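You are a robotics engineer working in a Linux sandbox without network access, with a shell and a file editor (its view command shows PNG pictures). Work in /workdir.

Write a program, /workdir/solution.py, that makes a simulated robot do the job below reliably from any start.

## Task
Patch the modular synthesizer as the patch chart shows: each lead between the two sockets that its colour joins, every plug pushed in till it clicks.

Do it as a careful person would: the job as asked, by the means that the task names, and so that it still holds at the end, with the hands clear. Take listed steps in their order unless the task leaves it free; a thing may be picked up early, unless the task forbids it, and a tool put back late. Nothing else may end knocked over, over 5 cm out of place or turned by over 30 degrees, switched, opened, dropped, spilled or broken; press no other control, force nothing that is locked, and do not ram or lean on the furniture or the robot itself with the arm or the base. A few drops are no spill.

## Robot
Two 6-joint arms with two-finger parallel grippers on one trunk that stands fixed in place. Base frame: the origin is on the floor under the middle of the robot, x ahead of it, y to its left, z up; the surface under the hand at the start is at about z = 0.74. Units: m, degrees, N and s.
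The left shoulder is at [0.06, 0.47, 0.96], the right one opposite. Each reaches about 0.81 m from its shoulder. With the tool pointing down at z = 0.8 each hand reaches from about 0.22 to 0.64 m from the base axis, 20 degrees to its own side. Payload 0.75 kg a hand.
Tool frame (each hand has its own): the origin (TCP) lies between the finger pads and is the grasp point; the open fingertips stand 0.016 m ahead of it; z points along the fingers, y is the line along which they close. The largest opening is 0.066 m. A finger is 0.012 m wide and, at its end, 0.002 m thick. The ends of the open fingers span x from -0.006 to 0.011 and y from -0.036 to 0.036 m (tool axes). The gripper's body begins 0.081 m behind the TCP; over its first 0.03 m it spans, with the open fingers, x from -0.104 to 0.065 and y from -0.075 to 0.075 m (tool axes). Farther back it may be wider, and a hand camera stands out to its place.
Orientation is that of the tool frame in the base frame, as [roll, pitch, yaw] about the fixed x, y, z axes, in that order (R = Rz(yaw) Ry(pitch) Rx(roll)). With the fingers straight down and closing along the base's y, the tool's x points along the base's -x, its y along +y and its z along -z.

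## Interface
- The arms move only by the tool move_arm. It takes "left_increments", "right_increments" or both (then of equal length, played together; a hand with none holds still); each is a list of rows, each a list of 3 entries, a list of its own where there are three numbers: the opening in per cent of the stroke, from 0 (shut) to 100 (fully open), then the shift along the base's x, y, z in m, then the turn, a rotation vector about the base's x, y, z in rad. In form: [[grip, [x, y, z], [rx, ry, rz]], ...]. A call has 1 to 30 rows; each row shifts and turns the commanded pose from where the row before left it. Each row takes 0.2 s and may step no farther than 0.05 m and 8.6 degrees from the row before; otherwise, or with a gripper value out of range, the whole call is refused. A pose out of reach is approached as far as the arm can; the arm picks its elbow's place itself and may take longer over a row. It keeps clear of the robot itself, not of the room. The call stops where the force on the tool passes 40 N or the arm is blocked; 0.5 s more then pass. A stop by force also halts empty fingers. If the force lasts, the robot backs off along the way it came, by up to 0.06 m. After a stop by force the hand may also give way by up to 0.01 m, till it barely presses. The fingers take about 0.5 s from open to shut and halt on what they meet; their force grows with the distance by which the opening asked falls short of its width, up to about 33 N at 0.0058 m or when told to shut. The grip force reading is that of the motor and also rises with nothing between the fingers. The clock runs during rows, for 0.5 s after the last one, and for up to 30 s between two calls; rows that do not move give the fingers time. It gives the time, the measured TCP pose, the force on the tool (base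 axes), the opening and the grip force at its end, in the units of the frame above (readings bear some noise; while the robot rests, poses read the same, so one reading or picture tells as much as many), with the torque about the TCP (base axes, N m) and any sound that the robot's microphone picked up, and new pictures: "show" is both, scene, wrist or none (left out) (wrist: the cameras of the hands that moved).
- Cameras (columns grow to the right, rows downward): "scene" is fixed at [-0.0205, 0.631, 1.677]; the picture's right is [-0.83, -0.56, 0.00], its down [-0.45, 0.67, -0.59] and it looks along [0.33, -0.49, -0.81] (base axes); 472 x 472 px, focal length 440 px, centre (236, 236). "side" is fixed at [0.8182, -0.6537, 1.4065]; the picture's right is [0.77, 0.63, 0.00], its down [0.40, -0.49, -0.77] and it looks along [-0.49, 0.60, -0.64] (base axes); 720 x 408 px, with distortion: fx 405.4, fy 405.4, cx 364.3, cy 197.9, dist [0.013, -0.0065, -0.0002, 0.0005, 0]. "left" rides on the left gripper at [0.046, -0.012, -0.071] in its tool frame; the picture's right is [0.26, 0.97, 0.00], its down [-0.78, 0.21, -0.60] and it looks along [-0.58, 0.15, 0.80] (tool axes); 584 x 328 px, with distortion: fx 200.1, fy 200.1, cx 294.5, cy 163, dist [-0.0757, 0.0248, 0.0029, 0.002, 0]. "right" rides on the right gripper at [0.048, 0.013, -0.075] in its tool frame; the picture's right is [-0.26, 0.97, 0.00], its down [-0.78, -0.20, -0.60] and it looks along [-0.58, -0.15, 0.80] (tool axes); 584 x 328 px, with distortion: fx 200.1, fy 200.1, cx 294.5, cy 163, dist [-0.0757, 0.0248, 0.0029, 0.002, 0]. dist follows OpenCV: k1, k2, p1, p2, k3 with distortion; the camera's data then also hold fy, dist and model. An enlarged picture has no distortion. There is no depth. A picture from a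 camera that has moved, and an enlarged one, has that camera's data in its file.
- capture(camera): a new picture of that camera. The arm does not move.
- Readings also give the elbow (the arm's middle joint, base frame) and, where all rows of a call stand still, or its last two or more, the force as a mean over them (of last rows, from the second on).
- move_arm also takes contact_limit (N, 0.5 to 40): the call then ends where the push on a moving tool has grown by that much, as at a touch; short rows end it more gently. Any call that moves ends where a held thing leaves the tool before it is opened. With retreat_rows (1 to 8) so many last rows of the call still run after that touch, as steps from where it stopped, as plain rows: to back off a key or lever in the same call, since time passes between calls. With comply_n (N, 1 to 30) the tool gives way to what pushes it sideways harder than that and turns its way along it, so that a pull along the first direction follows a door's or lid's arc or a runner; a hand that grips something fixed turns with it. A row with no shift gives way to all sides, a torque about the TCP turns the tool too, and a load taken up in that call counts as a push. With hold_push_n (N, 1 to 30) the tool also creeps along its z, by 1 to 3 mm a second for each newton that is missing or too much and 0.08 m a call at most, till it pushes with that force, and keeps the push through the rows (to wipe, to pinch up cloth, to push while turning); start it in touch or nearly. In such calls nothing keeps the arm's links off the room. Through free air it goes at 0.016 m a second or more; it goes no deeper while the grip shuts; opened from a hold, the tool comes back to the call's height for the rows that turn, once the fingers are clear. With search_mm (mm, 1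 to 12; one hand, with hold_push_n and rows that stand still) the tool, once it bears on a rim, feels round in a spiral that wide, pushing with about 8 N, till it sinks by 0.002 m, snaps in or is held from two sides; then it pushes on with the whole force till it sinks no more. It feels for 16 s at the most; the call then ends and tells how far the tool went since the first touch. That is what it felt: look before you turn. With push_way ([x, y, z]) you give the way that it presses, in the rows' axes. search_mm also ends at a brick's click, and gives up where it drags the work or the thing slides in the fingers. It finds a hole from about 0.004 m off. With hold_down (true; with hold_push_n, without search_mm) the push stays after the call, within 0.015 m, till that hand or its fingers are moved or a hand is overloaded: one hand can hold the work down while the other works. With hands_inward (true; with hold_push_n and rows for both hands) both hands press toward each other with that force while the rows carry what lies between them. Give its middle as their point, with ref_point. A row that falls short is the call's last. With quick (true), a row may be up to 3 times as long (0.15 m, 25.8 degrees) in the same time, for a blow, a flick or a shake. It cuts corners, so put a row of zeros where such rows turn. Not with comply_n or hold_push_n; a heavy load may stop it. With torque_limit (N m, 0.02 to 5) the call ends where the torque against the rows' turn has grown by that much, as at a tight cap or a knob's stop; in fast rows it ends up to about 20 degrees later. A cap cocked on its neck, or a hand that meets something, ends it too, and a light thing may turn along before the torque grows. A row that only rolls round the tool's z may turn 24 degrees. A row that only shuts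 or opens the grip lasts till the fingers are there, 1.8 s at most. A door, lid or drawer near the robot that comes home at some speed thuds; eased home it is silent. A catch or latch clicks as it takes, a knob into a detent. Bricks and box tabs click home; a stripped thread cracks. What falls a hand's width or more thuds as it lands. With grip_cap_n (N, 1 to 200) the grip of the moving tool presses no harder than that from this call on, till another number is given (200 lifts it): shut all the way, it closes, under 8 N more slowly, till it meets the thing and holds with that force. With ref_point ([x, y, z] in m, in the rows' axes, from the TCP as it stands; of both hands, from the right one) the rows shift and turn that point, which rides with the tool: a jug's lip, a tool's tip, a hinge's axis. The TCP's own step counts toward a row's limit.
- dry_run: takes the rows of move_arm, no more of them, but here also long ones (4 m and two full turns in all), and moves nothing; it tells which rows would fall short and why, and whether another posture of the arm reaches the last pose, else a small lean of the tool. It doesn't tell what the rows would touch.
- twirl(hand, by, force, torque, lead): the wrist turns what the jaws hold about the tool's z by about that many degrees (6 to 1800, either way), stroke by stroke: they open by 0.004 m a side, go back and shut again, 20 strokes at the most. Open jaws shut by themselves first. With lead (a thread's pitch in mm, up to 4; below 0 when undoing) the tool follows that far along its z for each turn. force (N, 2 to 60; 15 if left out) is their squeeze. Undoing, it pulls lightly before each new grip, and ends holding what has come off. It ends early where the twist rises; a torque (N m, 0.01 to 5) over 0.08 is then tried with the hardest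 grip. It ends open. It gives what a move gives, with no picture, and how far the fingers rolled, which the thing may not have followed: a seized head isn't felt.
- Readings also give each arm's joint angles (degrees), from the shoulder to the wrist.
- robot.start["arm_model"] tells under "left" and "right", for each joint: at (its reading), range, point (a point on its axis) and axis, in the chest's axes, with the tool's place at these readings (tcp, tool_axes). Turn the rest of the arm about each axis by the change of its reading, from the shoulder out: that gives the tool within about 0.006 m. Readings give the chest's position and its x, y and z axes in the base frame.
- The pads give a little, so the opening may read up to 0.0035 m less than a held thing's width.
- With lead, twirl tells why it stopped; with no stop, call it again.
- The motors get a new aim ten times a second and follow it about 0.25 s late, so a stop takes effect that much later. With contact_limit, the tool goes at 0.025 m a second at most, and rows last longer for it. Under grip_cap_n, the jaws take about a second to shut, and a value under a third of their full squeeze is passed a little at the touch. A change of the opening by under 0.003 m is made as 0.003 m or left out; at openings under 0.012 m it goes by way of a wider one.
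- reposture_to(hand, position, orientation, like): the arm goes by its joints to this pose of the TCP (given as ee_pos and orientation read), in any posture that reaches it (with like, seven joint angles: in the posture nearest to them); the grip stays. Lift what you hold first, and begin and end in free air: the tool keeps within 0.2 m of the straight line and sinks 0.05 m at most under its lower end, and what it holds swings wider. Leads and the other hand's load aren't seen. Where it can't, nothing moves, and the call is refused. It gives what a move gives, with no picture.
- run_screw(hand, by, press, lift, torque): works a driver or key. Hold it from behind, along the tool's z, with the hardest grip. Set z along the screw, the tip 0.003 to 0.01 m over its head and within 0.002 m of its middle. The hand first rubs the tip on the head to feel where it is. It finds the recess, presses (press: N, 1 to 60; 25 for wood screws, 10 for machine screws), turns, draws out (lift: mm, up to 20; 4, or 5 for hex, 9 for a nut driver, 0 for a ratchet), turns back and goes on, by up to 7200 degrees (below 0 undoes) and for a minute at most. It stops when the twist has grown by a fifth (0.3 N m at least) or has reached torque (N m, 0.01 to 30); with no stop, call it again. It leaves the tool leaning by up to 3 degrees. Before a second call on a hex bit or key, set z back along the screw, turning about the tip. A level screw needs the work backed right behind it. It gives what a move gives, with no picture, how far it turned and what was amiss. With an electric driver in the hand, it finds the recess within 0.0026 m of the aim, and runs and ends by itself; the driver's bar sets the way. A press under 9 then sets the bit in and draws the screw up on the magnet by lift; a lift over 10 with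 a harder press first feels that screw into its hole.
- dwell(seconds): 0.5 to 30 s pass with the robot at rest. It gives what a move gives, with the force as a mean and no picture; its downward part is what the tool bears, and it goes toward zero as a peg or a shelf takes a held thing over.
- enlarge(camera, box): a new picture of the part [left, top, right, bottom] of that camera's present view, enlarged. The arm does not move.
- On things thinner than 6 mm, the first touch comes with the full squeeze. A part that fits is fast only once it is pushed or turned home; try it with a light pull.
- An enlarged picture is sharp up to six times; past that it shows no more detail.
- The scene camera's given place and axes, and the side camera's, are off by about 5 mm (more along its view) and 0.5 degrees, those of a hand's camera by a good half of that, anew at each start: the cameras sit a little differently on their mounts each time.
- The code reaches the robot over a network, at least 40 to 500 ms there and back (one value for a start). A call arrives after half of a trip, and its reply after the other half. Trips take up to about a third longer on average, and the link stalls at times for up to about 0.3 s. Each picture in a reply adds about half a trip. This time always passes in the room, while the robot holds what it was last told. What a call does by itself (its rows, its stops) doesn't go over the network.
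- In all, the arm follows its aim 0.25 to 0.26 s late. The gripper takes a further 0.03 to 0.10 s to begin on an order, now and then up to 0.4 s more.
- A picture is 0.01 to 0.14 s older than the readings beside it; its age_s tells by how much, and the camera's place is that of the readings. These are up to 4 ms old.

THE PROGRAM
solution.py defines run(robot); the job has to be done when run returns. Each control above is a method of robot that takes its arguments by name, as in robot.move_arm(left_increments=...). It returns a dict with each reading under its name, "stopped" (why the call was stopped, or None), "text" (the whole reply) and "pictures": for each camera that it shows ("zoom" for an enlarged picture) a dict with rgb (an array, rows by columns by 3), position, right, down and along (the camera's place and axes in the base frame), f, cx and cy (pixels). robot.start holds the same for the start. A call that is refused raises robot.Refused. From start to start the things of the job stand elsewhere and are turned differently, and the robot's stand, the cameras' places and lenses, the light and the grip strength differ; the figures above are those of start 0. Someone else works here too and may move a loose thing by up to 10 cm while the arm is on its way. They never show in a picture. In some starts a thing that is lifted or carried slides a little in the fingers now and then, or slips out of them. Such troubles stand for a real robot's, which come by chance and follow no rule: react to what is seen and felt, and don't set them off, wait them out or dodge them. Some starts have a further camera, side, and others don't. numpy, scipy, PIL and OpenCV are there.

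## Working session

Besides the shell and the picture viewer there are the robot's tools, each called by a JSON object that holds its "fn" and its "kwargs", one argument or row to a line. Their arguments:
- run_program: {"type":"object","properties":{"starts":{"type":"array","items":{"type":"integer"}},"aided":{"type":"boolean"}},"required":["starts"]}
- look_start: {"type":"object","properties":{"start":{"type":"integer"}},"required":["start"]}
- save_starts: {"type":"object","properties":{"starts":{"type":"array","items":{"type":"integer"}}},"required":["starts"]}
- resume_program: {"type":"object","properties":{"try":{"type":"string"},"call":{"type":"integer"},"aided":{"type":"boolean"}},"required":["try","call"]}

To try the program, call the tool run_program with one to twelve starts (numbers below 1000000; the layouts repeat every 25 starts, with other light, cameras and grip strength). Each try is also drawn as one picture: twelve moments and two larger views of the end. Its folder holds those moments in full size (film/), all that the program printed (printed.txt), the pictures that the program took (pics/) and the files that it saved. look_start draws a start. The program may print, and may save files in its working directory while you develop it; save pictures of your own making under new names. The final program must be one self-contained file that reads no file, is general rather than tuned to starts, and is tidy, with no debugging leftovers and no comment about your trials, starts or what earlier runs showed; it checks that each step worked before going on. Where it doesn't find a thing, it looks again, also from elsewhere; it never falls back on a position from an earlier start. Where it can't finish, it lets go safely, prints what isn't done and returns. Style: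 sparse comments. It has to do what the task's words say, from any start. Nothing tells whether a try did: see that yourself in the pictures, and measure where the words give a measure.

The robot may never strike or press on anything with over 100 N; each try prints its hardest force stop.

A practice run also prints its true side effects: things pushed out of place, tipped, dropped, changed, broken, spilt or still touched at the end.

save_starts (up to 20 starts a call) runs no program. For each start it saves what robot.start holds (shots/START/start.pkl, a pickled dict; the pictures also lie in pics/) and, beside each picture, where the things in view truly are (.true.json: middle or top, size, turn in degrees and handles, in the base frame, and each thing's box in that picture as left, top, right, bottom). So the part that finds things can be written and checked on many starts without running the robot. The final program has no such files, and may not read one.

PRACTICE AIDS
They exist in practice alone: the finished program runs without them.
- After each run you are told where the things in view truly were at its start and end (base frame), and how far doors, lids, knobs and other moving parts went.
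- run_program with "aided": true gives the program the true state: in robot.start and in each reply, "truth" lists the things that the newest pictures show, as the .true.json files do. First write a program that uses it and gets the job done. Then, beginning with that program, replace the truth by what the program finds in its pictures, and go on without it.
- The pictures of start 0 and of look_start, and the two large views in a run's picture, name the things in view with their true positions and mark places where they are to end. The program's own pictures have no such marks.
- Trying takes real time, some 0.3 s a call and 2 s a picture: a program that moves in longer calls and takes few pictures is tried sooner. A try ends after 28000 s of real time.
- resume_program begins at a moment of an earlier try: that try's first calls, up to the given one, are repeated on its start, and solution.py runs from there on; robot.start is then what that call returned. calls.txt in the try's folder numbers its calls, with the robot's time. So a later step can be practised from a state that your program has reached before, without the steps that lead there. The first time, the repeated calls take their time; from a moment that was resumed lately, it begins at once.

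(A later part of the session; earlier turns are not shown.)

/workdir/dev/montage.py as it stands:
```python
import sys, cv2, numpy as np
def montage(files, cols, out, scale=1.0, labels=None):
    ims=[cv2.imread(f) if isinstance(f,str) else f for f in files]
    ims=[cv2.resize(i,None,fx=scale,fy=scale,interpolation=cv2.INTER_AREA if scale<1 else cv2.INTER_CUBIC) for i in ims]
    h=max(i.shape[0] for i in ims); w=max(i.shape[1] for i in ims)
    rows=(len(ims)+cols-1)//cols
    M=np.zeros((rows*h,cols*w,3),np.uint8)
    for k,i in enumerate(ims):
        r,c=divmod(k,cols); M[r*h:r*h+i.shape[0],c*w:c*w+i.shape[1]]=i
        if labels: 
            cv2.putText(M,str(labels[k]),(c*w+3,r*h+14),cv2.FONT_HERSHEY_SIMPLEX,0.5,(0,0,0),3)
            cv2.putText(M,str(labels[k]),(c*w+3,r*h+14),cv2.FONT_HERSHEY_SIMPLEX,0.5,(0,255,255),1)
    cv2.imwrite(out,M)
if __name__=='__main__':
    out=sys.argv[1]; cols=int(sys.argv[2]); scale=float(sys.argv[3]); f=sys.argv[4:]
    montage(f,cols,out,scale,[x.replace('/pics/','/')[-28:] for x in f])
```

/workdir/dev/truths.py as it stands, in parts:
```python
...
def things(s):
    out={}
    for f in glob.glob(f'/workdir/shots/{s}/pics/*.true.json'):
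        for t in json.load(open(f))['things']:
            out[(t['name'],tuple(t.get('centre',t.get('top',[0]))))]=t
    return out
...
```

View /workdir/view/m3.png

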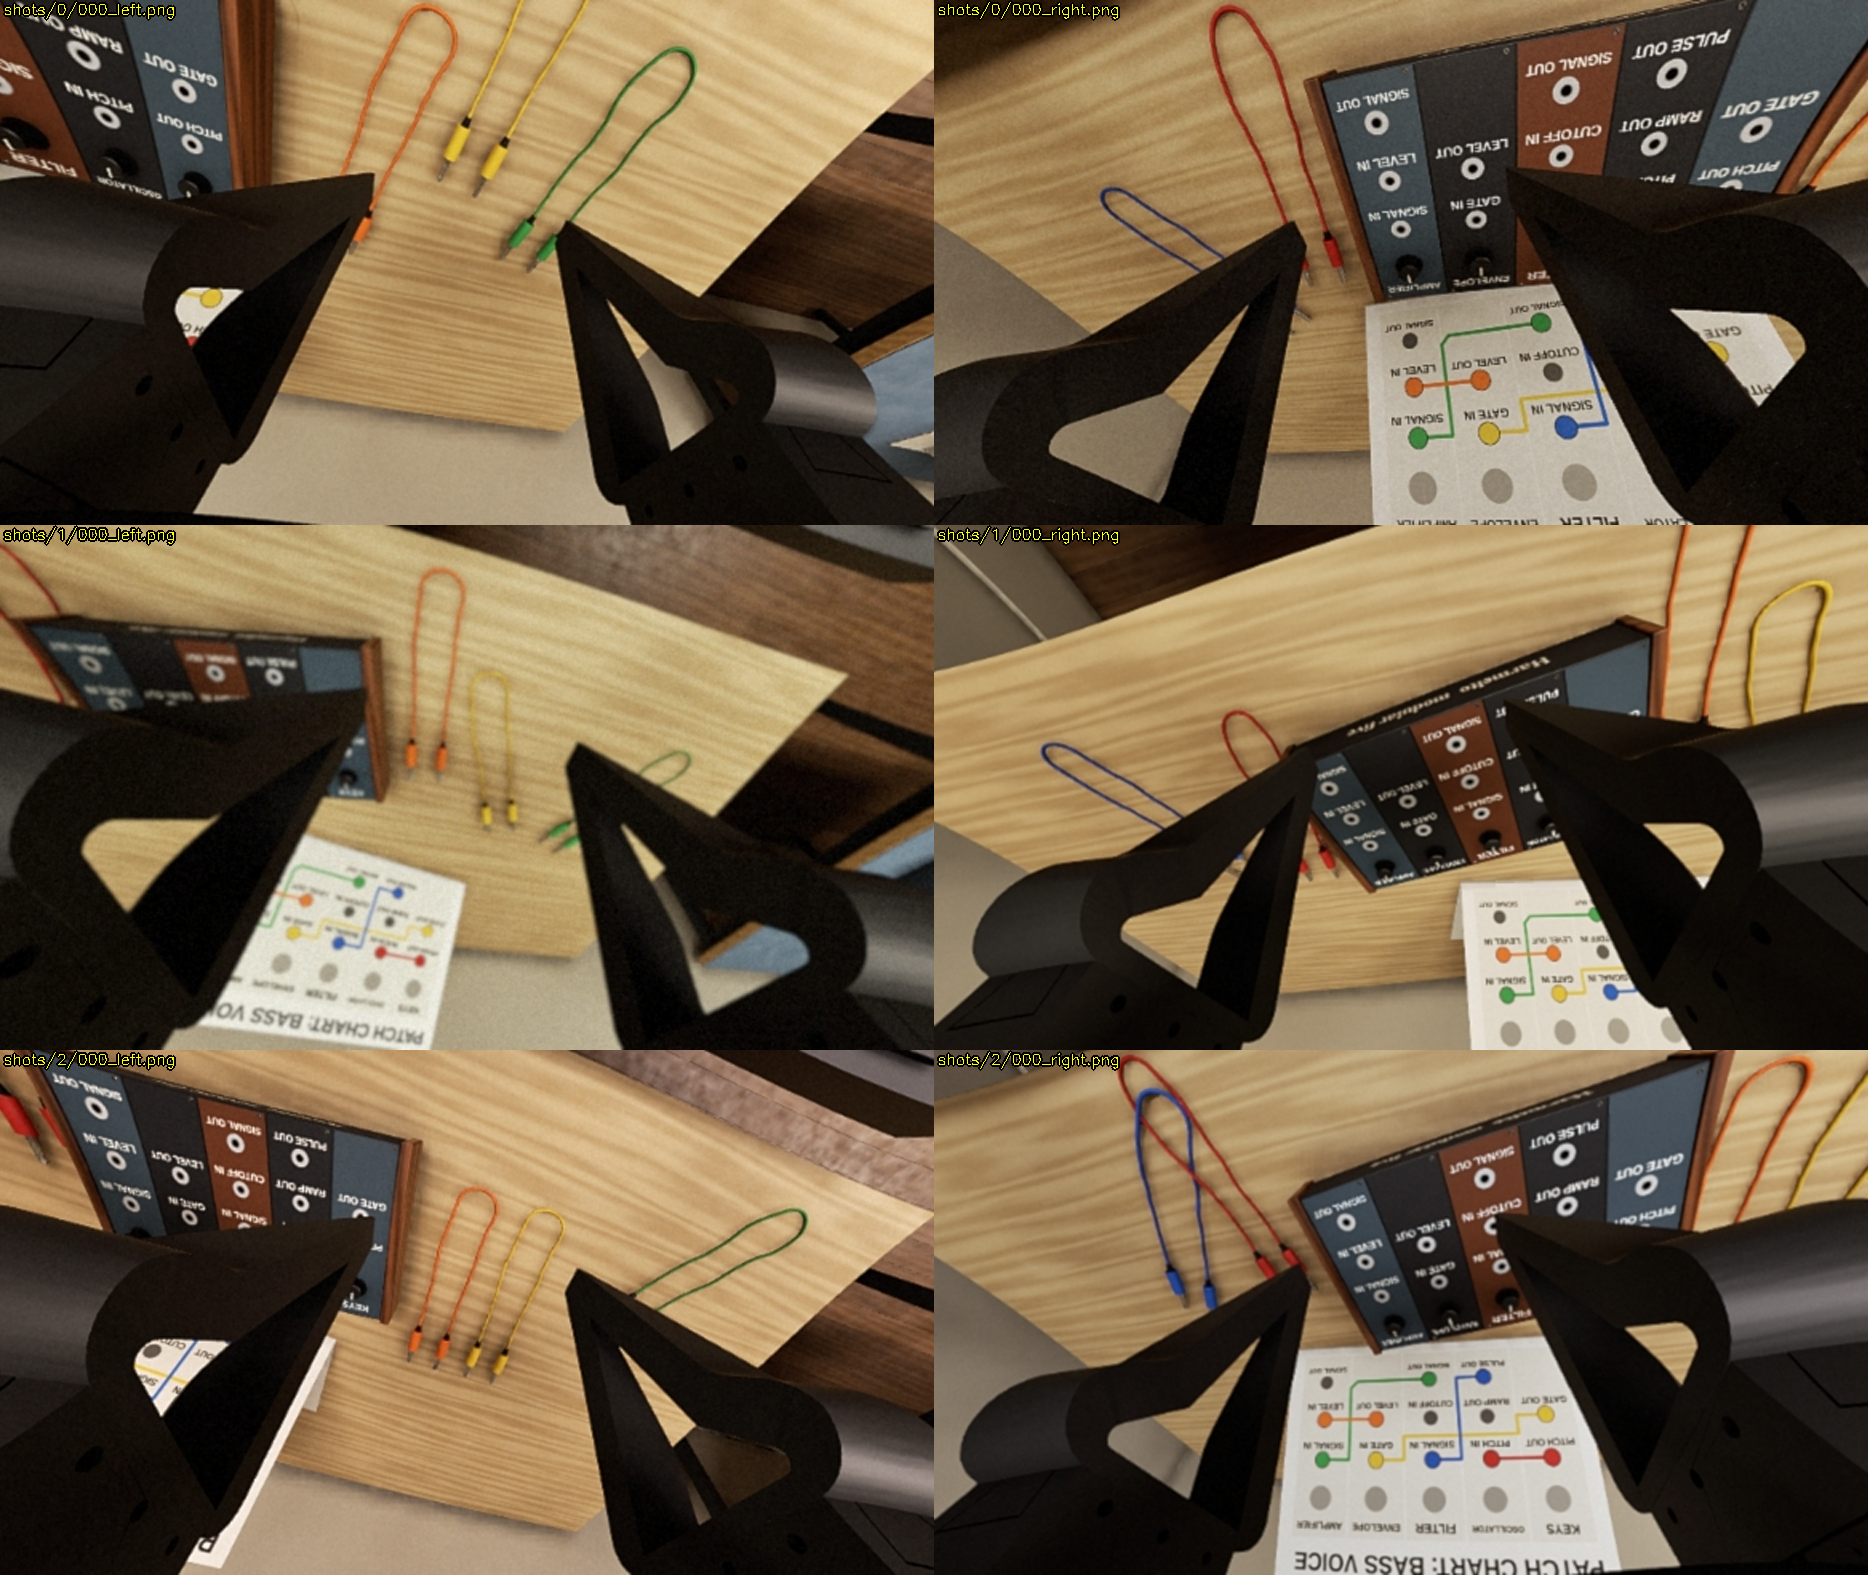

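```bash
cd /workdir
cat > solution.py <<'EOF'
import pickle, time, os
import numpy as np
from scipy.spatial.transform import Rotation as Rot
LOG=[]
def rot(r,h): return Rot.from_euler('xyz',r[h+'_orientation'],degrees=True).as_matrix()
def run(robot):
    print(os.getcwd(), os.listdir('.'))
    st={'r':robot.start}
    cmd={h:(np.array(robot.start[h+'_ee_pos']),rot(robot.start,h)) for h in('left','right')}
    def call(name,**k):
        t=time.time(); r=getattr(robot,name)(**k); LOG.append((name,k,r)); 
        print('--',name,{a:b for a,b in k.items() if 'incr' not in a},'real %.1f'%(time.time()-t)); 
        return r
    def go(h,p,R,g=100,show='wrist'):
        p0,R0=cmd[h]; d=np.array(p)-p0; w=Rot.from_matrix(R@R0.T).as_rotvec()
        n=int(max(np.linalg.norm(d)/0.04,np.linalg.norm(w)/0.13))+1
        rows=[[g,list(d/n),list(w/n)]]*n+[[g,[0,0,0],[0,0,0]]]*2
        r=call('move_arm',**{h+'_increments':rows,'show':show}); cmd[h]=(np.array(p),R)
        print(h,'cmd',np.round(p,4),'got',r[h+'_ee_pos'],'rot err',np.round(np.degrees(Rot.from_matrix(rot(r,h)@R.T).as_rotvec()),1),'F',r[h+'_force'],r['stopped'],r[h+'_joint angles'])
        return r
    def RR(az,tilt,roll=0):
        return (Rot.from_euler('z',az,degrees=True)*Rot.from_euler('y',180-tilt,degrees=True)*Rot.from_euler('z',roll,degrees=True)).as_matrix()
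    r=go('left',[0.45,0.41,0.88],RR(0,-20)); print(r['text']); print(r.keys())
    r=go('left',[0.44,0.41,0.80],RR(0,-10))
    r=call('enlarge',camera='left',box=[220,60,380,220]); print(r['text']); print({k:(v if k!='rgb' else v.shape) for k,v in r['pictures']['zoom'].items()})
    r=go('left',[0.44,0.41,0.95],RR(0,0),g=0)
    for p,az,tilt,roll in [([0.42,0.1,0.95],0,-10,0),([0.42,0.05,0.92],-45,10,0),([0.42,0.05,0.88],-45,30,0),([0.38,0.1,1.0],-30,0,30),([0.35,0.1,0.95],-45,20,-60),([0.4,0.15,0.95],-45,10,90)]:
        if az==0 : go('right',[0.33,-0.35,1.0],RR(0,0),show='none')
        go('left',p,RR(az,tilt,roll),g=0)
    go('left',[0.35,0.4,1.0],RR(0,0),show='none')
    for p,az,tilt,roll in [([0.40,0.0,0.98],0,-10,0),([0.40,-0.05,0.92],45,10,0),([0.42,-0.05,0.88],45,30,0),([0.38,-0.1,1.0],30,0,-30),([0.35,-0.1,0.95],45,20,60),([0.4,-0.15,0.95],45,10,-90),([0.35,-0.03,1.0],0,-20,0)]:
        go('right',p,RR(az,tilt,roll),g=0 if az else 100)
    r=call('enlarge',camera='right',box=[150,20,450,300])
    r=call('capture',camera='scene')
    r=call('capture',camera='side')
    r=call('dry_run',right_increments=[[100,[0.2,0.3,-0.1],[0,0,0]]]); print(r)
    pickle.dump((robot.start,LOG),open('log.pkl','wb'))
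EOF
```

```text
(no output)
```

{"fn": "run_program", "kwargs": {
  "starts": [1],
  "aided": true
}}

```text
start 1: the program ran to its end; ended at 57 s after 23 calls; force stops 0; side effects: none; picture: runs/003_start1/film.png
truly, at the start (base frame, m): red synthesizer lead middle [0.472, -0.308, 0.743]; red synthesizer plug middle [0.62, -0.292, 0.747], turned 87.0 degrees; red synthesizer plug middle [0.618, -0.336, 0.747], turned 87.0 degrees; yellow synthesizer lead middle [0.478, 0.256, 0.743]; yellow synthesizer plug middle [0.607, 0.33, 0.747], turned 111.0 degrees; yellow synthesizer plug middle [0.623, 0.289, 0.747], turned 111.0 degrees; blue synthesizer lead middle [0.445, -0.504, 0.743]; blue synthesizer plug middle [0.569, -0.421, 0.747], turned 115.0 degrees; blue synthesizer plug middle [0.587, -0.461, 0.747], turned 115.0 degrees; green synthesizer lead middle [0.514, 0.512, 0.743]; green synthesizer plug middle [0.652, 0.456, 0.747], turned 59.0 degrees; green synthesizer plug middle [0.629, 0.418, 0.747], turned 59.0 degrees; orange synthesizer lead middle [0.385, 0.153, 0.743]; orange synthesizer plug middle [0.529, 0.19, 0.747], turned 96.0 degrees; orange synthesizer plug middle [0.534, 0.146, 0.747], turned 96.0 degrees; modular synthesizer middle [0.502, -0.073, 0.771], turned -81.0 degrees
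truly, at the end (base frame, m): red synthesizer lead middle [0.472, -0.308, 0.743]; red synthesizer plug middle [0.62, -0.292, 0.747], turned 87.0 degrees; red synthesizer plug middle [0.618, -0.336, 0.747], turned 87.0 degrees; yellow synthesizer lead middle [0.478, 0.256, 0.743]; yellow synthesizer plug middle [0.607, 0.33, 0.747], turned 111.0 degrees; yellow synthesizer plug middle [0.623, 0.289, 0.747], turned 111.0 degrees; blue synthesizer lead middle [0.445, -0.504, 0.743]; blue synthesizer plug middle [0.569, -0.421, 0.747], turned 115.0 degrees; blue synthesizer plug middle [0.587, -0.461, 0.747], turned 115.0 degrees; green synthesizer lead middle [0.514, 0.512, 0.743]; green synthesizer plug middle [0.652, 0.456, 0.747], turned 59.0 degrees; green synthesizer plug middle [0.629, 0.418, 0.747], turned 59.0 degrees; orange synthesizer lead middle [0.385, 0.153, 0.743]; orange synthesizer plug middle [0.529, 0.19, 0.747], turned 96.0 degrees; orange synthesizer plug middle [0.534, 0.146, 0.747], turned 96.0 degrees; modular synthesizer middle [0.502, -0.073, 0.771], turned -81.0 degrees
truly, parts that move: modular amplifier knob turns from -135 (shut) to 135 (open) degrees: -0 at the start, -0 to -0 on the way, -0 at the end; modular keys knob turns from -135 (shut) to 135 (open) degrees: -0 at the start, -0 to -0 on the way, -0 at the end
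42]], 'top_z': 0.747}, {'name': 'red synthesizer plug', 'centre': [0.62, -0.292, 0.747], 'size': [0.015, 0.015, 0.076], 'yaw': 87.0, 'tilt': 90, 'foot_top_z': [0.74, 0.755]}, {'name': 'red synthesizer plug', 'centre': [0.618, -0.336, 0.747], 'size': [0.015, 0.015, 0.076], 'yaw': 87.0, 'tilt': 90, 'foot_top_z': [0.74, 0.755]}, {'name': 'yellow synthesizer lead', 'centre': [0.478, 0.256, 0.743], 'corners': [[0.383, 0.238, 0.742], [0.397, 0.207, 0.742], [0.59, 0.275, 0.747], [0.574, 0.317, 0.747]], 'top_z': 0.747}, {'name': 'yellow synthesizer plug', 'centre': [0.607, 0.33, 0.747], 'size': [0.015, 0.015, 0.076], 'yaw': 111.0, 'tilt': 90, 'foot_top_z': [0.74, 0.755]}, {'name': 'yellow synthesizer plug', 'centre': [0.623, 0.289, 0.747], 'size': [0.015, 0.015, 0.076], 'yaw': 111.0, 'tilt': 90, 'foot_top_z': [0.74, 0.755]}, {'name': 'blue synthesizer lead', 'centre': [0.445, -0.504, 0.743], 'corners': [[0.352, -0.528, 0.742], [0.363, -0.559, 0.742], [0.555, -0.477, 0.747], [0.536, -0.437, 0.747]], 'top_z': 0.747}, {'name': 'blue synthesizer plug', 'centre': [0.569, -0.421, 0.747], 'size': [0.015, 0.015, 0.076], 'yaw': 115.0, 'tilt': 90, 'foot_top_z': [0.74, 0.755]}, {'name': 'blue synthesizer plug', 'centre': [0.587, -0.461, 0.747], 'size': [0.015, 0.015, 0.076], 'yaw': 115.0, 'tilt': 90, 'foot_top_z': [0.74, 0.755]}, {'name': 'green synthesizer lead', 'centre': [0.514, 0.512, 0.743], 'corners': [[0.426, 0.545, 0.742], [0.598, 0.437, 0.747], [0.621, 0.474, 0.747], [0.441, 0.574, 0.742]], 'top_z': 0.747}, {'name': 'green synthesizer plug', 'centre': [0.652, 0.456, 0.747], 'size': [0.015, 0.015, 0.076], 'yaw': 59.0, 'tilt': 90, 'foot_top_z': [0.74, 0.755]}, {'name': 'green synthesizer plug', 'centre': [0.629, 0.418, 0.747], 'size': [0.015, 0.015, 0.076], 'yaw': 59.0, 'tilt': 90,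 'foot_top_z': [0.74, 0.755]}, {'name': 'orange synthesizer lead', 'centre': [0.385, 0.153, 0.743], 'corners': [[0.289, 0.161, 0.742], [0.294, 0.126, 0.742], [0.498, 0.142, 0.747], [0.493, 0.186, 0.747]], 'top_z': 0.747}, {'name': 'orange synthesizer plug', 'centre': [0.529, 0.19, 0.747], 'size': [0.015, 0.015, 0.076], 'yaw': 96.0, 'tilt': 90, 'foot_top_z': [0.74, 0.755]}, {'name': 'orange synthesizer plug', 'centre': [0.534, 0.146, 0.747], 'size': [0.015, 0.015, 0.076], 'yaw': 96.0, 'tilt': 90, 'foot_top_z': [0.74, 0.755]}, {'name': 'modular synthesizer', 'centre': [0.502, -0.073, 0.771], 'size': [0.354, 0.216, 0.062], 'yaw': -81.0, 'tilt': 0, 'foot_top_z': [0.74, 0.802]}], 'pictures': {}}
```

```bash
cd /workdir; ls -la runs/003_start1 runs/003_start1/* | head -70; cut -c1-330 runs/003_start1/printed.txt | head -90; cat runs/003_start1/calls.txt | cut -c1-150 | head -8
```

```text
-rw-r--r-- 1 agent agent      418 Jan  1  1970 runs/003_start1/calls.txt
-rw-r--r-- 1 agent agent  1201447 Jan  1  1970 runs/003_start1/film.png
-rw-r--r-- 1 agent agent 14712302 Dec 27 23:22 runs/003_start1/log.pkl
-rw-r--r-- 1 agent agent     8238 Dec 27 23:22 runs/003_start1/printed.txt
-rw-r--r-- 1 agent agent     2522 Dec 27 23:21 runs/003_start1/solution.py

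runs/003_start1:
total 15580
drwxr-xr-x 4 agent agent     4096 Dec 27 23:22 .
drwxr-xr-x 3 agent agent     4096 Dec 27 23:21 ..
-rw-r--r-- 1 agent agent      418 Jan  1  1970 calls.txt
drwxr-xr-x 2 agent agent     4096 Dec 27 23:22 film
-rw-r--r-- 1 agent agent  1201447 Jan  1  1970 film.png
-rw-r--r-- 1 agent agent 14712302 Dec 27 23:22 log.pkl
drwxr-xr-x 2 agent agent     4096 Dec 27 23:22 pics
-rw-r--r-- 1 agent agent     8238 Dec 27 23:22 printed.txt
-rw-r--r-- 1 agent agent     2522 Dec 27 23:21 solution.py

runs/003_start1/film:
total 2388
drwxr-xr-x 2 agent agent   4096 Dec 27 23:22 .
drwxr-xr-x 4 agent agent   4096 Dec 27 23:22 ..
-rw-r--r-- 1 agent agent 223873 Jan  1  1970 00_0s.png
-rw-r--r-- 1 agent agent 195329 Jan  1  1970 01_7s.png
-rw-r--r-- 1 agent agent 194796 Jan  1  1970 02_12s.png
-rw-r--r-- 1 agent agent 197073 Jan  1  1970 03_19s.png
-rw-r--r-- 1 agent agent 197040 Jan  1  1970 04_28s.png
-rw-r--r-- 1 agent agent 193539 Jan  1  1970 05_36s.png
-rw-r--r-- 1 agent agent 193539 Jan  1  1970 06_36s.png
-rw-r--r-- 1 agent agent 191993 Jan  1  1970 07_42s.png
-rw-r--r-- 1 agent agent 191861 Jan  1  1970 08_51s.png
-rw-r--r-- 1 agent agent 193829 Jan  1  1970 09_56s.png
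-rw-r--r-- 1 agent agent 218964 Jan  1  1970 10_57s.png
-rw-r--r-- 1 agent agent 220071 Jan  1  1970 11_57s.png

runs/003_start1/pics:
total 7272
drwxr-xr-x 2 agent agent   4096 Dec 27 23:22 .
drwxr-xr-x 4 agent agent   4096 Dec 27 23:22 ..
-rw-r--r-- 1 agent agent    275 Jan  1  1970 000_left.json
-rw-r--r-- 1 agent agent 310548 Jan  1  1970 000_left.png
-rw-r--r-- 1 agent agent    275 Jan  1  1970 000_right.json
-rw-r--r-- 1 agent agent 253172 Jan  1  1970 000_right.png
-rw-r--r-- 1 agent agent    197 Jan  1  1970 000_scene.json
-rw-r--r-- 1 agent agent 323852 Jan  1  1970 000_scene.png
-rw-r--r-- 1 agent agent    275 Jan  1  1970 000_side.json
-rw-r--r-- 1 agent agent 500174 Jan  1  1970 000_side.png
-rw-r--r-- 1 agent agent    274 Jan  1  1970 001_left.json
-rw-r--r-- 1 agent agent 300091 Jan  1  1970 001_left.png
-rw-r--r-- 1 agent agent    273 Jan  1  1970 002_left.json
-rw-r--r-- 1 agent agent 297778 Jan  1  1970 002_left.png
-rw-r--r-- 1 agent agent    197 Jan  1  1970 003_zoom.json
-rw-r--r-- 1 agent agent 285754 Jan  1  1970 003_zoom.png
-rw-r--r-- 1 agent agent    274 Jan  1  1970 004_left.json
-rw-r--r-- 1 agent agent 303339 Jan  1  1970 004_left.png
-rw-r--r-- 1 agent agent    269 Jan  1  1970 007_left.json
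-rw-r--r-- 1 agent agent 303409 Jan  1  1970 007_left.png
-rw-r--r-- 1 agent agent    276 Jan  1  1970 009_left.json
-rw-r--r-- 1 agent agent 301803 Jan  1  1970 009_left.png
-rw-r--r-- 1 agent agent    272 Jan  1  1970 010_left.json
-rw-r--r-- 1 agent agent 300498 Jan  1  1970 010_left.png
-rw-r--r-- 1 agent agent    277 Jan  1  1970 011_left.json
-rw-r--r-- 1 agent agent 299196 Jan  1  1970 011_left.png
-rw-r--r-- 1 agent agent    274 Jan  1  1970 013_left.json
-rw-r--r-- 1 agent agent 302658 Jan  1  1970 013_left.png
-rw-r--r-- 1 agent agent    277 Jan  1  1970 014_left.json
-rw-r--r-- 1 agent agent 299265 Jan  1  1970 014_left.png
-rw-r--r-- 1 agent agent    275 Jan  1  1970 017_right.json
-rw-r--r-- 1 agent agent 256274 Jan  1  1970 017_right.png
-rw-r--r-- 1 agent agent    274 Jan  1  1970 019_right.json
/workdir/runs/003_start1 ['.link', 'solution.py', 'printed.txt', 'pics']
-- move_arm {'show': 'wrist'} real 4.3
left cmd [0.45 0.41 0.88] got [0.4451, 0.41, 0.8805] rot err [-0.5  0.2  0.3] F [-7.0, 1.0, -0.1] None [7.3, 26.8, 0.0, 89.5, 3.1, 83.7, 6.5]
time: 2.8
left_ee_pos: [0.4451, 0.41, 0.8805]
left_orientation: [-179.5, -20.2, -179.9]
left_force: [-7.0, 1.0, -0.1]
left_mean force: [-7.14, 0.7, 0.28]
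left_torque: [-0.05, -0.14, 0.09]
left_opening: 0.066
left_grip_force: 0.1
left_joint angles: [7.3, 26.8, 0.0, 89.5, 3.1, 83.7, 6.5]
left_elbow: [0.2471, 0.4462, 1.2009]
right_ee_pos: [0.3333, -0.1139, 0.9751]
right_orientation: [-178.9, -0.8, -179.7]
right_force: [-1.9, -2.3, -0.1]
right_mean force: [-2.18, -2.76, -0.87]
right_torque: [0.07, 0.03, 0.02]
right_opening: 0.066
right_grip_force: 0.0
right_joint angles: [52.5, 19.7, 0.0, 79.4, 0.0, 82.2, 52.1]
right_elbow: [0.156, -0.345, 1.2221]
left joints allow a turn about the tool's z of: [180.0, -160.0]
chest position: [0.0001, 0.0001, 0.9599]
chest axes: [[1.0, 0.0, 0.0], [0.0, 1.0, 0.0], [0.0, 0.0, 1.0]]
dict_keys(['stopped', 'text', 'time', 'left_ee_pos', 'left_orientation', 'left_force', 'left_mean force', 'left_torque', 'left_opening', 'left_grip_force', 'left_joint angles', 'left_elbow', 'right_ee_pos', 'right_orientation', 'right_force', 'right_mean force', 'right_torque', 'right_opening', 'right_grip_force', 'right_joint a
-- move_arm {'show': 'wrist'} real 2.5
left cmd [0.44 0.41 0.8 ] got [0.4382, 0.4124, 0.8044] rot err [-0.9 -0.3  0.5] F [1.8, -0.7, 2.1] None [7.5, 27.2, 0.0, 104.2, 2.6, 58.2, 6.3]
-- enlarge {'camera': 'left', 'box': [220, 60, 380, 220]} real 0.8
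1.99 times; it has an f, cx and cy of its own
{'position': array([0.4022, 0.3996, 0.8854]), 'right': array([-0.2597,  0.9653,  0.0281]), 'down': array([0.8634, 0.219 , 0.4545]), 'along': array([ 0.4325,  0.1423, -0.8904]), 'f': 398.1, 'cx': 281.0, 'cy': 212.2, 'age_s': 0.029, 'rgb': (327, 584, 3)}
-- move_arm {'show': 'wrist'} real 2.7
left cmd [0.44 0.41 0.95] got [0.436, 0.4118, 0.9434] rot err [-0.8  1.5  0.1] F [-0.8, 0.7, -4.7] None [8.3, 8.7, 0.0, 101.7, 1.0, 71.0, 8.0]
-- move_arm {'show': 'none'} real 2.6
right cmd [ 0.33 -0.35  1.  ] got [0.3334, -0.3465, 1.004] rot err [0.5 0.  0.2] F [4.9, 2.9, 1.4] None [24.0, -10.1, 0.0, 112.1, 0.5, 77.9, 23.6]
-- move_arm {'show': 'wrist'} real 3.0
left cmd [0.42 0.1  0.95] got [0.416, 0.1046, 0.9482] rot err [-0.  -0.1 -0.3] F [-8.3, 7.5, -1.8] None [43.1, 39.0, 0.0, 53.1, 6.8, 95.2, 43.0]
-- move_arm {'show': 'wrist'} real 2.9
left cmd [0.42 0.05 0.92] got [0.4198, 0.0545, 0.9064] rot err [0.5 1.8 0.4] F [6.9, -8.7, 0.5] None [49.1, 36.6, 0.0, 65.2, 0.2, 69.8, 4.4]
-- move_arm {'show': 'wrist'} real 1.9
left cmd [0.42 0.05 0.88] got [0.4199, 0.0566, 0.8679] rot err [ 0.7  1.3 -0.1] F [5.8, -6.1, -1.6] None [49.6, 28.3, 0.0, 92.4, -3.5, 30.9, 7.0]
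-- move_arm {'show': 'wrist'} real 2.6
left cmd [0.38 0.1  1.  ] got [0.376, 0.1028, 0.9988] rot err [-0.3  1.2  0. ] F [-6.4, 5.5, -2.7] None [48.8, 26.4, 0.0, 64.4, 1.1, 89.9, -11.2]
-- move_arm {'show': 'wrist'} real 3.9
left cmd [0.35 0.1  0.95] got [0.3497, 0.1032, 0.943] rot err [0.7 0.1 0.1] F [5.9, -6.0, 0.4] None [53.0, 12.3, 0.0, 98.9, -3.9, 49.6, 70.0]
-- move_arm {'show': 'wrist'} real 4.7
left cmd [0.4  0.15 0.95] got [0.396, 0.1537, 0.9483] rot err [ 1.   2.3 -0.1] F [-4.5, 3.7, -0.6] None [42.8, 17.3, 0.0, 88.6, 1.2, 66.4, -92.8]
-- move_arm {'show': 'none'} real 4.9
left cmd [0.35 0.4  1.  ] got [0.351, 0.4019, 1.0005] rot err [-0.4  0.1 -0.7] F [5.3, -2.0, 1.6] None [12.9, -10.1, 0.0, 112.7, 0.5, 77.4, 12.1]
-- move_arm {'show': 'wrist'} real 2.7
right cmd [0.4  0.   0.98] got [0.3944, -0.0398, 0.9828] rot err [-0.1 -1.2 -0.2] F [-1.6, -3.9, -0.3] None [49.7, 56.0, 0.0, 14.1, 7.4, 115.5, 52.7]
-- move_arm {'show': 'wrist'} real 2.6
right cmd [ 0.4  -0.05  0.92] got [0.3902, -0.087, 0.9146] rot err [0.5 0.9 0.2] F [5.1, 7.3, -0.6] None [49.1, 26.3, 0.0, 81.4, 0.3, 62.6, 3.9]
-- move_arm {'show': 'wrist'} real 2.3
right cmd [ 0.42 -0.05  0.88] got [0.4094, -0.0876, 0.8752] rot err [0.3 0.6 0.7] F [4.8, 5.7, -2.6] None [47.7, 22.3, 0.0, 101.3, -0.8, 26.5, 2.7]
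-- move_arm {'show': 'wrist'} real 3.4
right cmd [ 0.38 -0.1   1.  ] got [0.3702, -0.1398, 1.0028] rot err [ 1.5  0.8 -0.5] F [-5.6, -6.2, -2.6] None [46.1, 18.5, 0.0, 75.8, 1.5, 85.1, -13.6]
-- move_arm {'show': 'wrist'} real 3.9
right cmd [ 0.35 -0.1   0.95] got [0.3451, -0.1399, 0.9511] rot err [-0.7 -1.1 -0.5] F [4.8, 4.7, -0.6] None [50.7, 5.9, 0.0, 106.4, -4.4, 47.8, 68.2]
-- move_arm {'show': 'wrist'} real 7.0
right cmd [ 0.4  -0.15  0.95] got [0.39, -0.1897, 0.9544] rot err [-0.2  3.2  0.2] F [-3.0, -2.4, -1.4] None [39.0, 12.1, 0.0, 95.1, 3.1, 65.5, -97.2]
-- move_arm {'show': 'wrist'} real 7.4
right cmd [ 0.35 -0.03  1.  ] got [0.3466, -0.0717, 1.0037] rot err [-0.  -0.9 -0.4] F [-5.7, -8.1, -3.2] None [48.5, 38.5, 0.0, 44.9, 15.1, 108.9, 52.2]
-- enlarge {'camera': 'right', 'box': [150, 20, 450, 300]} real 0.8
-- capture {'camera': 'scene'} real 0.7
-- capture {'camera': 'side'} real 0.9
-- dry_run {} real 0.3
{'stopped': None, 'text': 'right hand would fall short: row 1 (row 1: the arm is stretched; short by 0.341 m and 0.0 degrees; no clear posture reaches the last pose from here)', 'right hand would fall short': 'row 1 (row 1: the arm is stretched; short by 0.341 m and 0.0 degrees; no clear posture reaches the last pose from here)'
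1 2.8 s move_arm
2 4.7 s move_arm
3 5.0 s enlarge
4 7.1 s move_arm
5 9.5 s move_arm
6 12.2 s move_arm
7 14.8 s move_arm
8 16.7 s move_arm
```

```bash
cd /workdir; python3 dev/montage.py view/m3.png 3 1.1 runs/003_start1/pics/0{01,02,03,04,07,09,10,11,13,14,17,19,20,21}_*.png 2>&1 | tail -1; ls runs/003_start1/pics/*.png | tr '\n' ' '; python3 - <<'EOF'
import pickle
s,L=pickle.load(open('/workdir/runs/003_start1/log.pkl','rb'))
for n,k,r in L[11:14]: print([l for l in r['text'].split('\n') if not l.startswith(('left_','right_','chest'))])
EOF
```

```text
runs/003_start1/pics/000_left.png runs/003_start1/pics/000_right.png runs/003_start1/pics/000_scene.png runs/003_start1/pics/000_side.png runs/003_start1/pics/001_left.png runs/003_start1/pics/002_left.png runs/003_start1/pics/003_zoom.png runs/003_start1/pics/004_left.png runs/003_start1/pics/007_left.png runs/003_start1/pics/009_left.png runs/003_start1/pics/010_left.png runs/003_start1/pics/011_left.png runs/003_start1/pics/013_left.png runs/003_start1/pics/014_left.png runs/003_start1/pics/017_right.png runs/003_start1/pics/019_right.png runs/003_start1/pics/020_right.png runs/003_start1/pics/021_right.png runs/003_start1/pics/023_right.png runs/003_start1/pics/024_right.png runs/003_start1/pics/026_right.png runs/003_start1/pics/028_zoom.png runs/003_start1/pics/029_scene.png runs/003_start1/pics/030_side.png ['time: 32.7', "left joints allow a turn about the tool's z of: [180.0, -160.0]"]
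['time: 35.5', 'right hand out of reach, approached as far as the arm can: row 9 (row 9: the arm is stretched; short by 0.04 m and 1.0 degrees)', "right joints allow a turn about the tool's z of: [120.0, -220.0]"]
['time: 38.2', "right joints allow a turn about the tool's z of: [170.0, -170.0]"]
```

View /workdir/runs/003_start1/film.png

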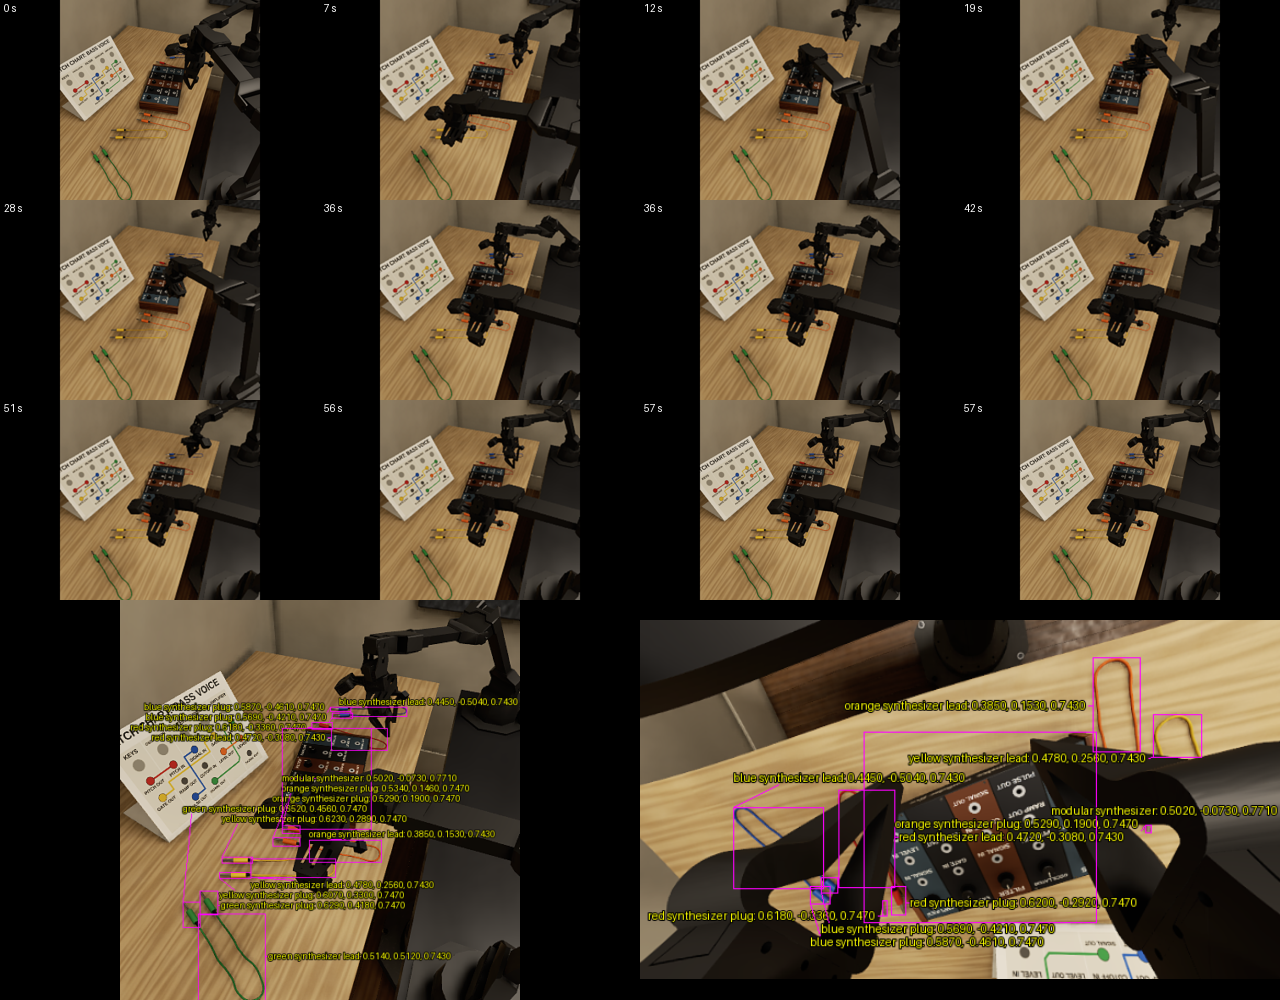

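```bash
cd /workdir; python3 dev/montage.py view/m3.png 3 1.05 runs/003_start1/pics/0{01,02,03,07,09,10,11,13,14,17,20,28}_*.png 2>&1 | tail -1
```

```text
(no output)
```

View /workdir/view/m3.png

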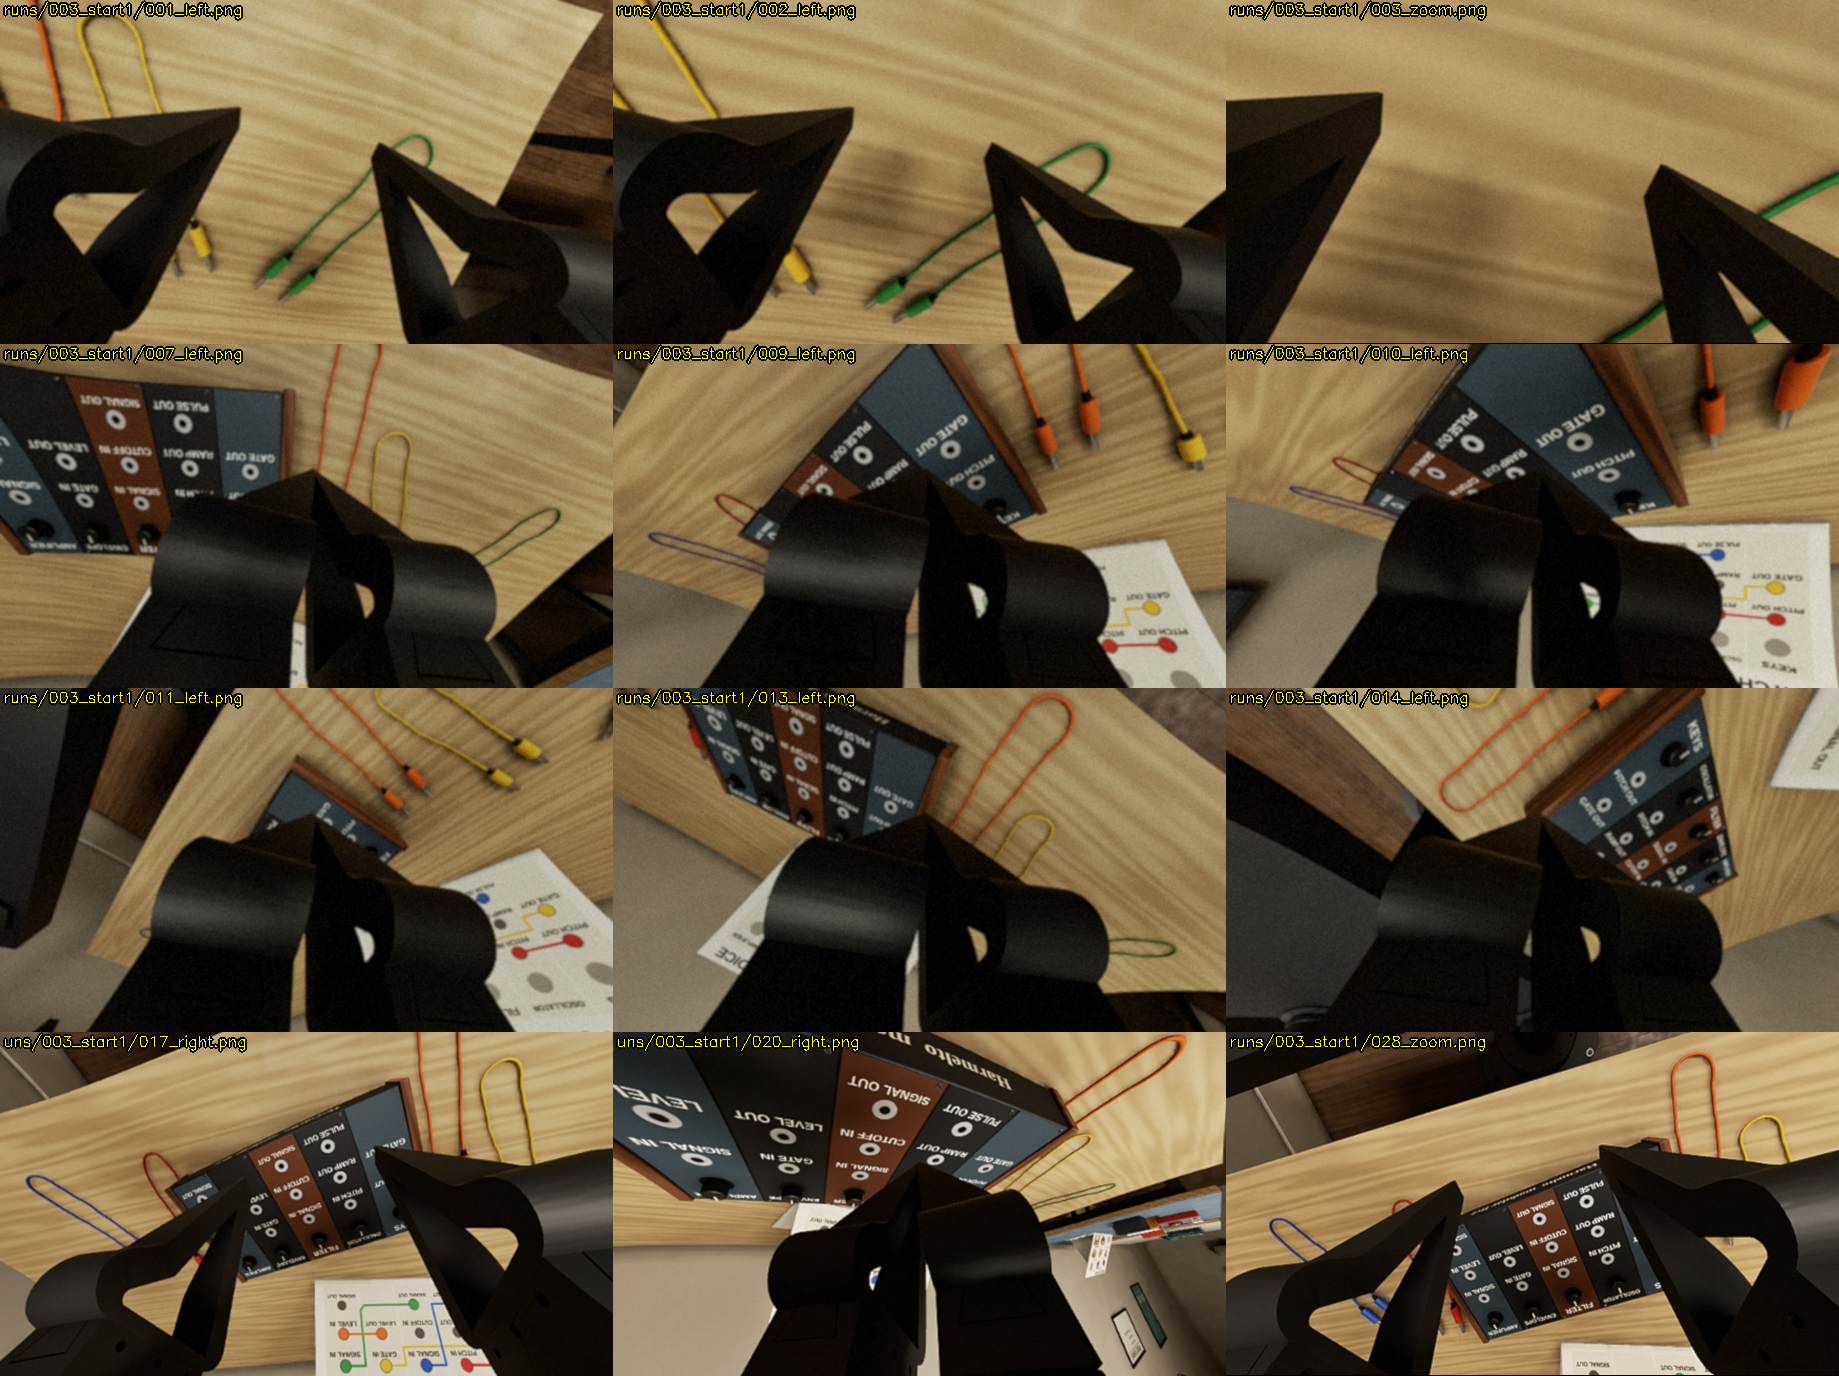

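```bash
cd /workdir; cat > dev/cam.py <<'EOF'
import numpy as np, cv2
from scipy.spatial.transform import Rotation as Rot
class Cam:
    def __init__(s,p):
        s.rgb=p['rgb']; s.p=np.array(p['position'],float)
        R=np.stack([p['right'],p['down'],p['along']],1).astype(float)
        u,_,vt=np.linalg.svd(R); s.R=u@vt
        s.K=np.array([[p['f'],0,p['cx']],[0,p.get('fy',p['f']),p['cy']],[0,0,1.]])
        s.d=np.array(p.get('dist',np.zeros(5)),float)
    def project(s,P):
        q=(np.asarray(P,float)-s.p)@s.R
        z=np.where(q[...,2]>1e-3,q[...,2],np.nan)
        x,y=q[...,0]/z,q[...,1]/z; r=x*x+y*y; k1,k2,p1,p2,k3=s.d
        g=1+r*(k1+r*(k2+r*k3))
        xd=x*g+2*p1*x*y+p2*(r+2*x*x); yd=y*g+p1*(r+2*y*y)+2*p2*x*y
        return np.stack([s.K[0,0]*xd+s.K[0,2],s.K[1,1]*yd+s.K[1,2]],-1)
    def rays(s,uv):
        uv=np.asarray(uv,float).reshape(-1,1,2)
        n=cv2.undistortPointsIter(uv,s.K,s.d,None,None,(cv2.TERM_CRITERIA_COUNT,30,0)).reshape(-1,2)
        d=np.c_[n,np.ones(len(n))]@s.R.T
        return d/np.linalg.norm(d,axis=1,keepdims=True)
    def on_plane(s,uv,z):
        d=s.rays(uv); return s.p+d*((z-s.p[2])/d[:,2])[:,None]
    def warp(s,P):
        uv=np.nan_to_num(s.project(P),nan=-10).clip(-10,5000).astype(np.float32)
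        return cv2.remap(s.rgb,uv[...,0],uv[...,1],cv2.INTER_LINEAR)
def topview(c,ctr,yaw,half,res,z):
    a=np.arange(-half[0],half[0],res); b=np.arange(-half[1],half[1],res)
    A,B=np.meshgrid(-a,-b,indexing='ij'); cs,sn=np.cos(yaw),np.sin(yaw)
    P=np.stack([ctr[0]+cs*A-sn*B,ctr[1]+sn*A+cs*B,np.full_like(A,z)],-1)
    return c.warp(P),P
EOF
python3 - <<'EOF'
import sys; sys.path.insert(0,'/workdir/dev')
from cam import *; from montage import montage; from truths import things; import pickle
ims=[];lab=[]
for s in [1,2,5,7,11,20]:
    st=pickle.load(open(f'/workdir/shots/{s}/start.pkl','rb'))
    t=[v for k,v in things(s).items() if k[0]=='modular synthesizer'][0]
    for cam in ['scene','side','left','right']:
        im,P=topview(Cam(st['pictures'][cam]),t['centre'],np.radians(t['yaw']+90),(0.14,0.22),0.001,0.80)
        im=im[...,::-1].copy()
        cv2.rectangle(im,(220-177,140-108),(220+177,140+108),(0,255,0),1)
        ims.append(im); lab.append(f'{s} {cam}')
montage(ims,4,'/workdir/view/m3.png',1,lab)
EOF
```

```text
(no output)
```

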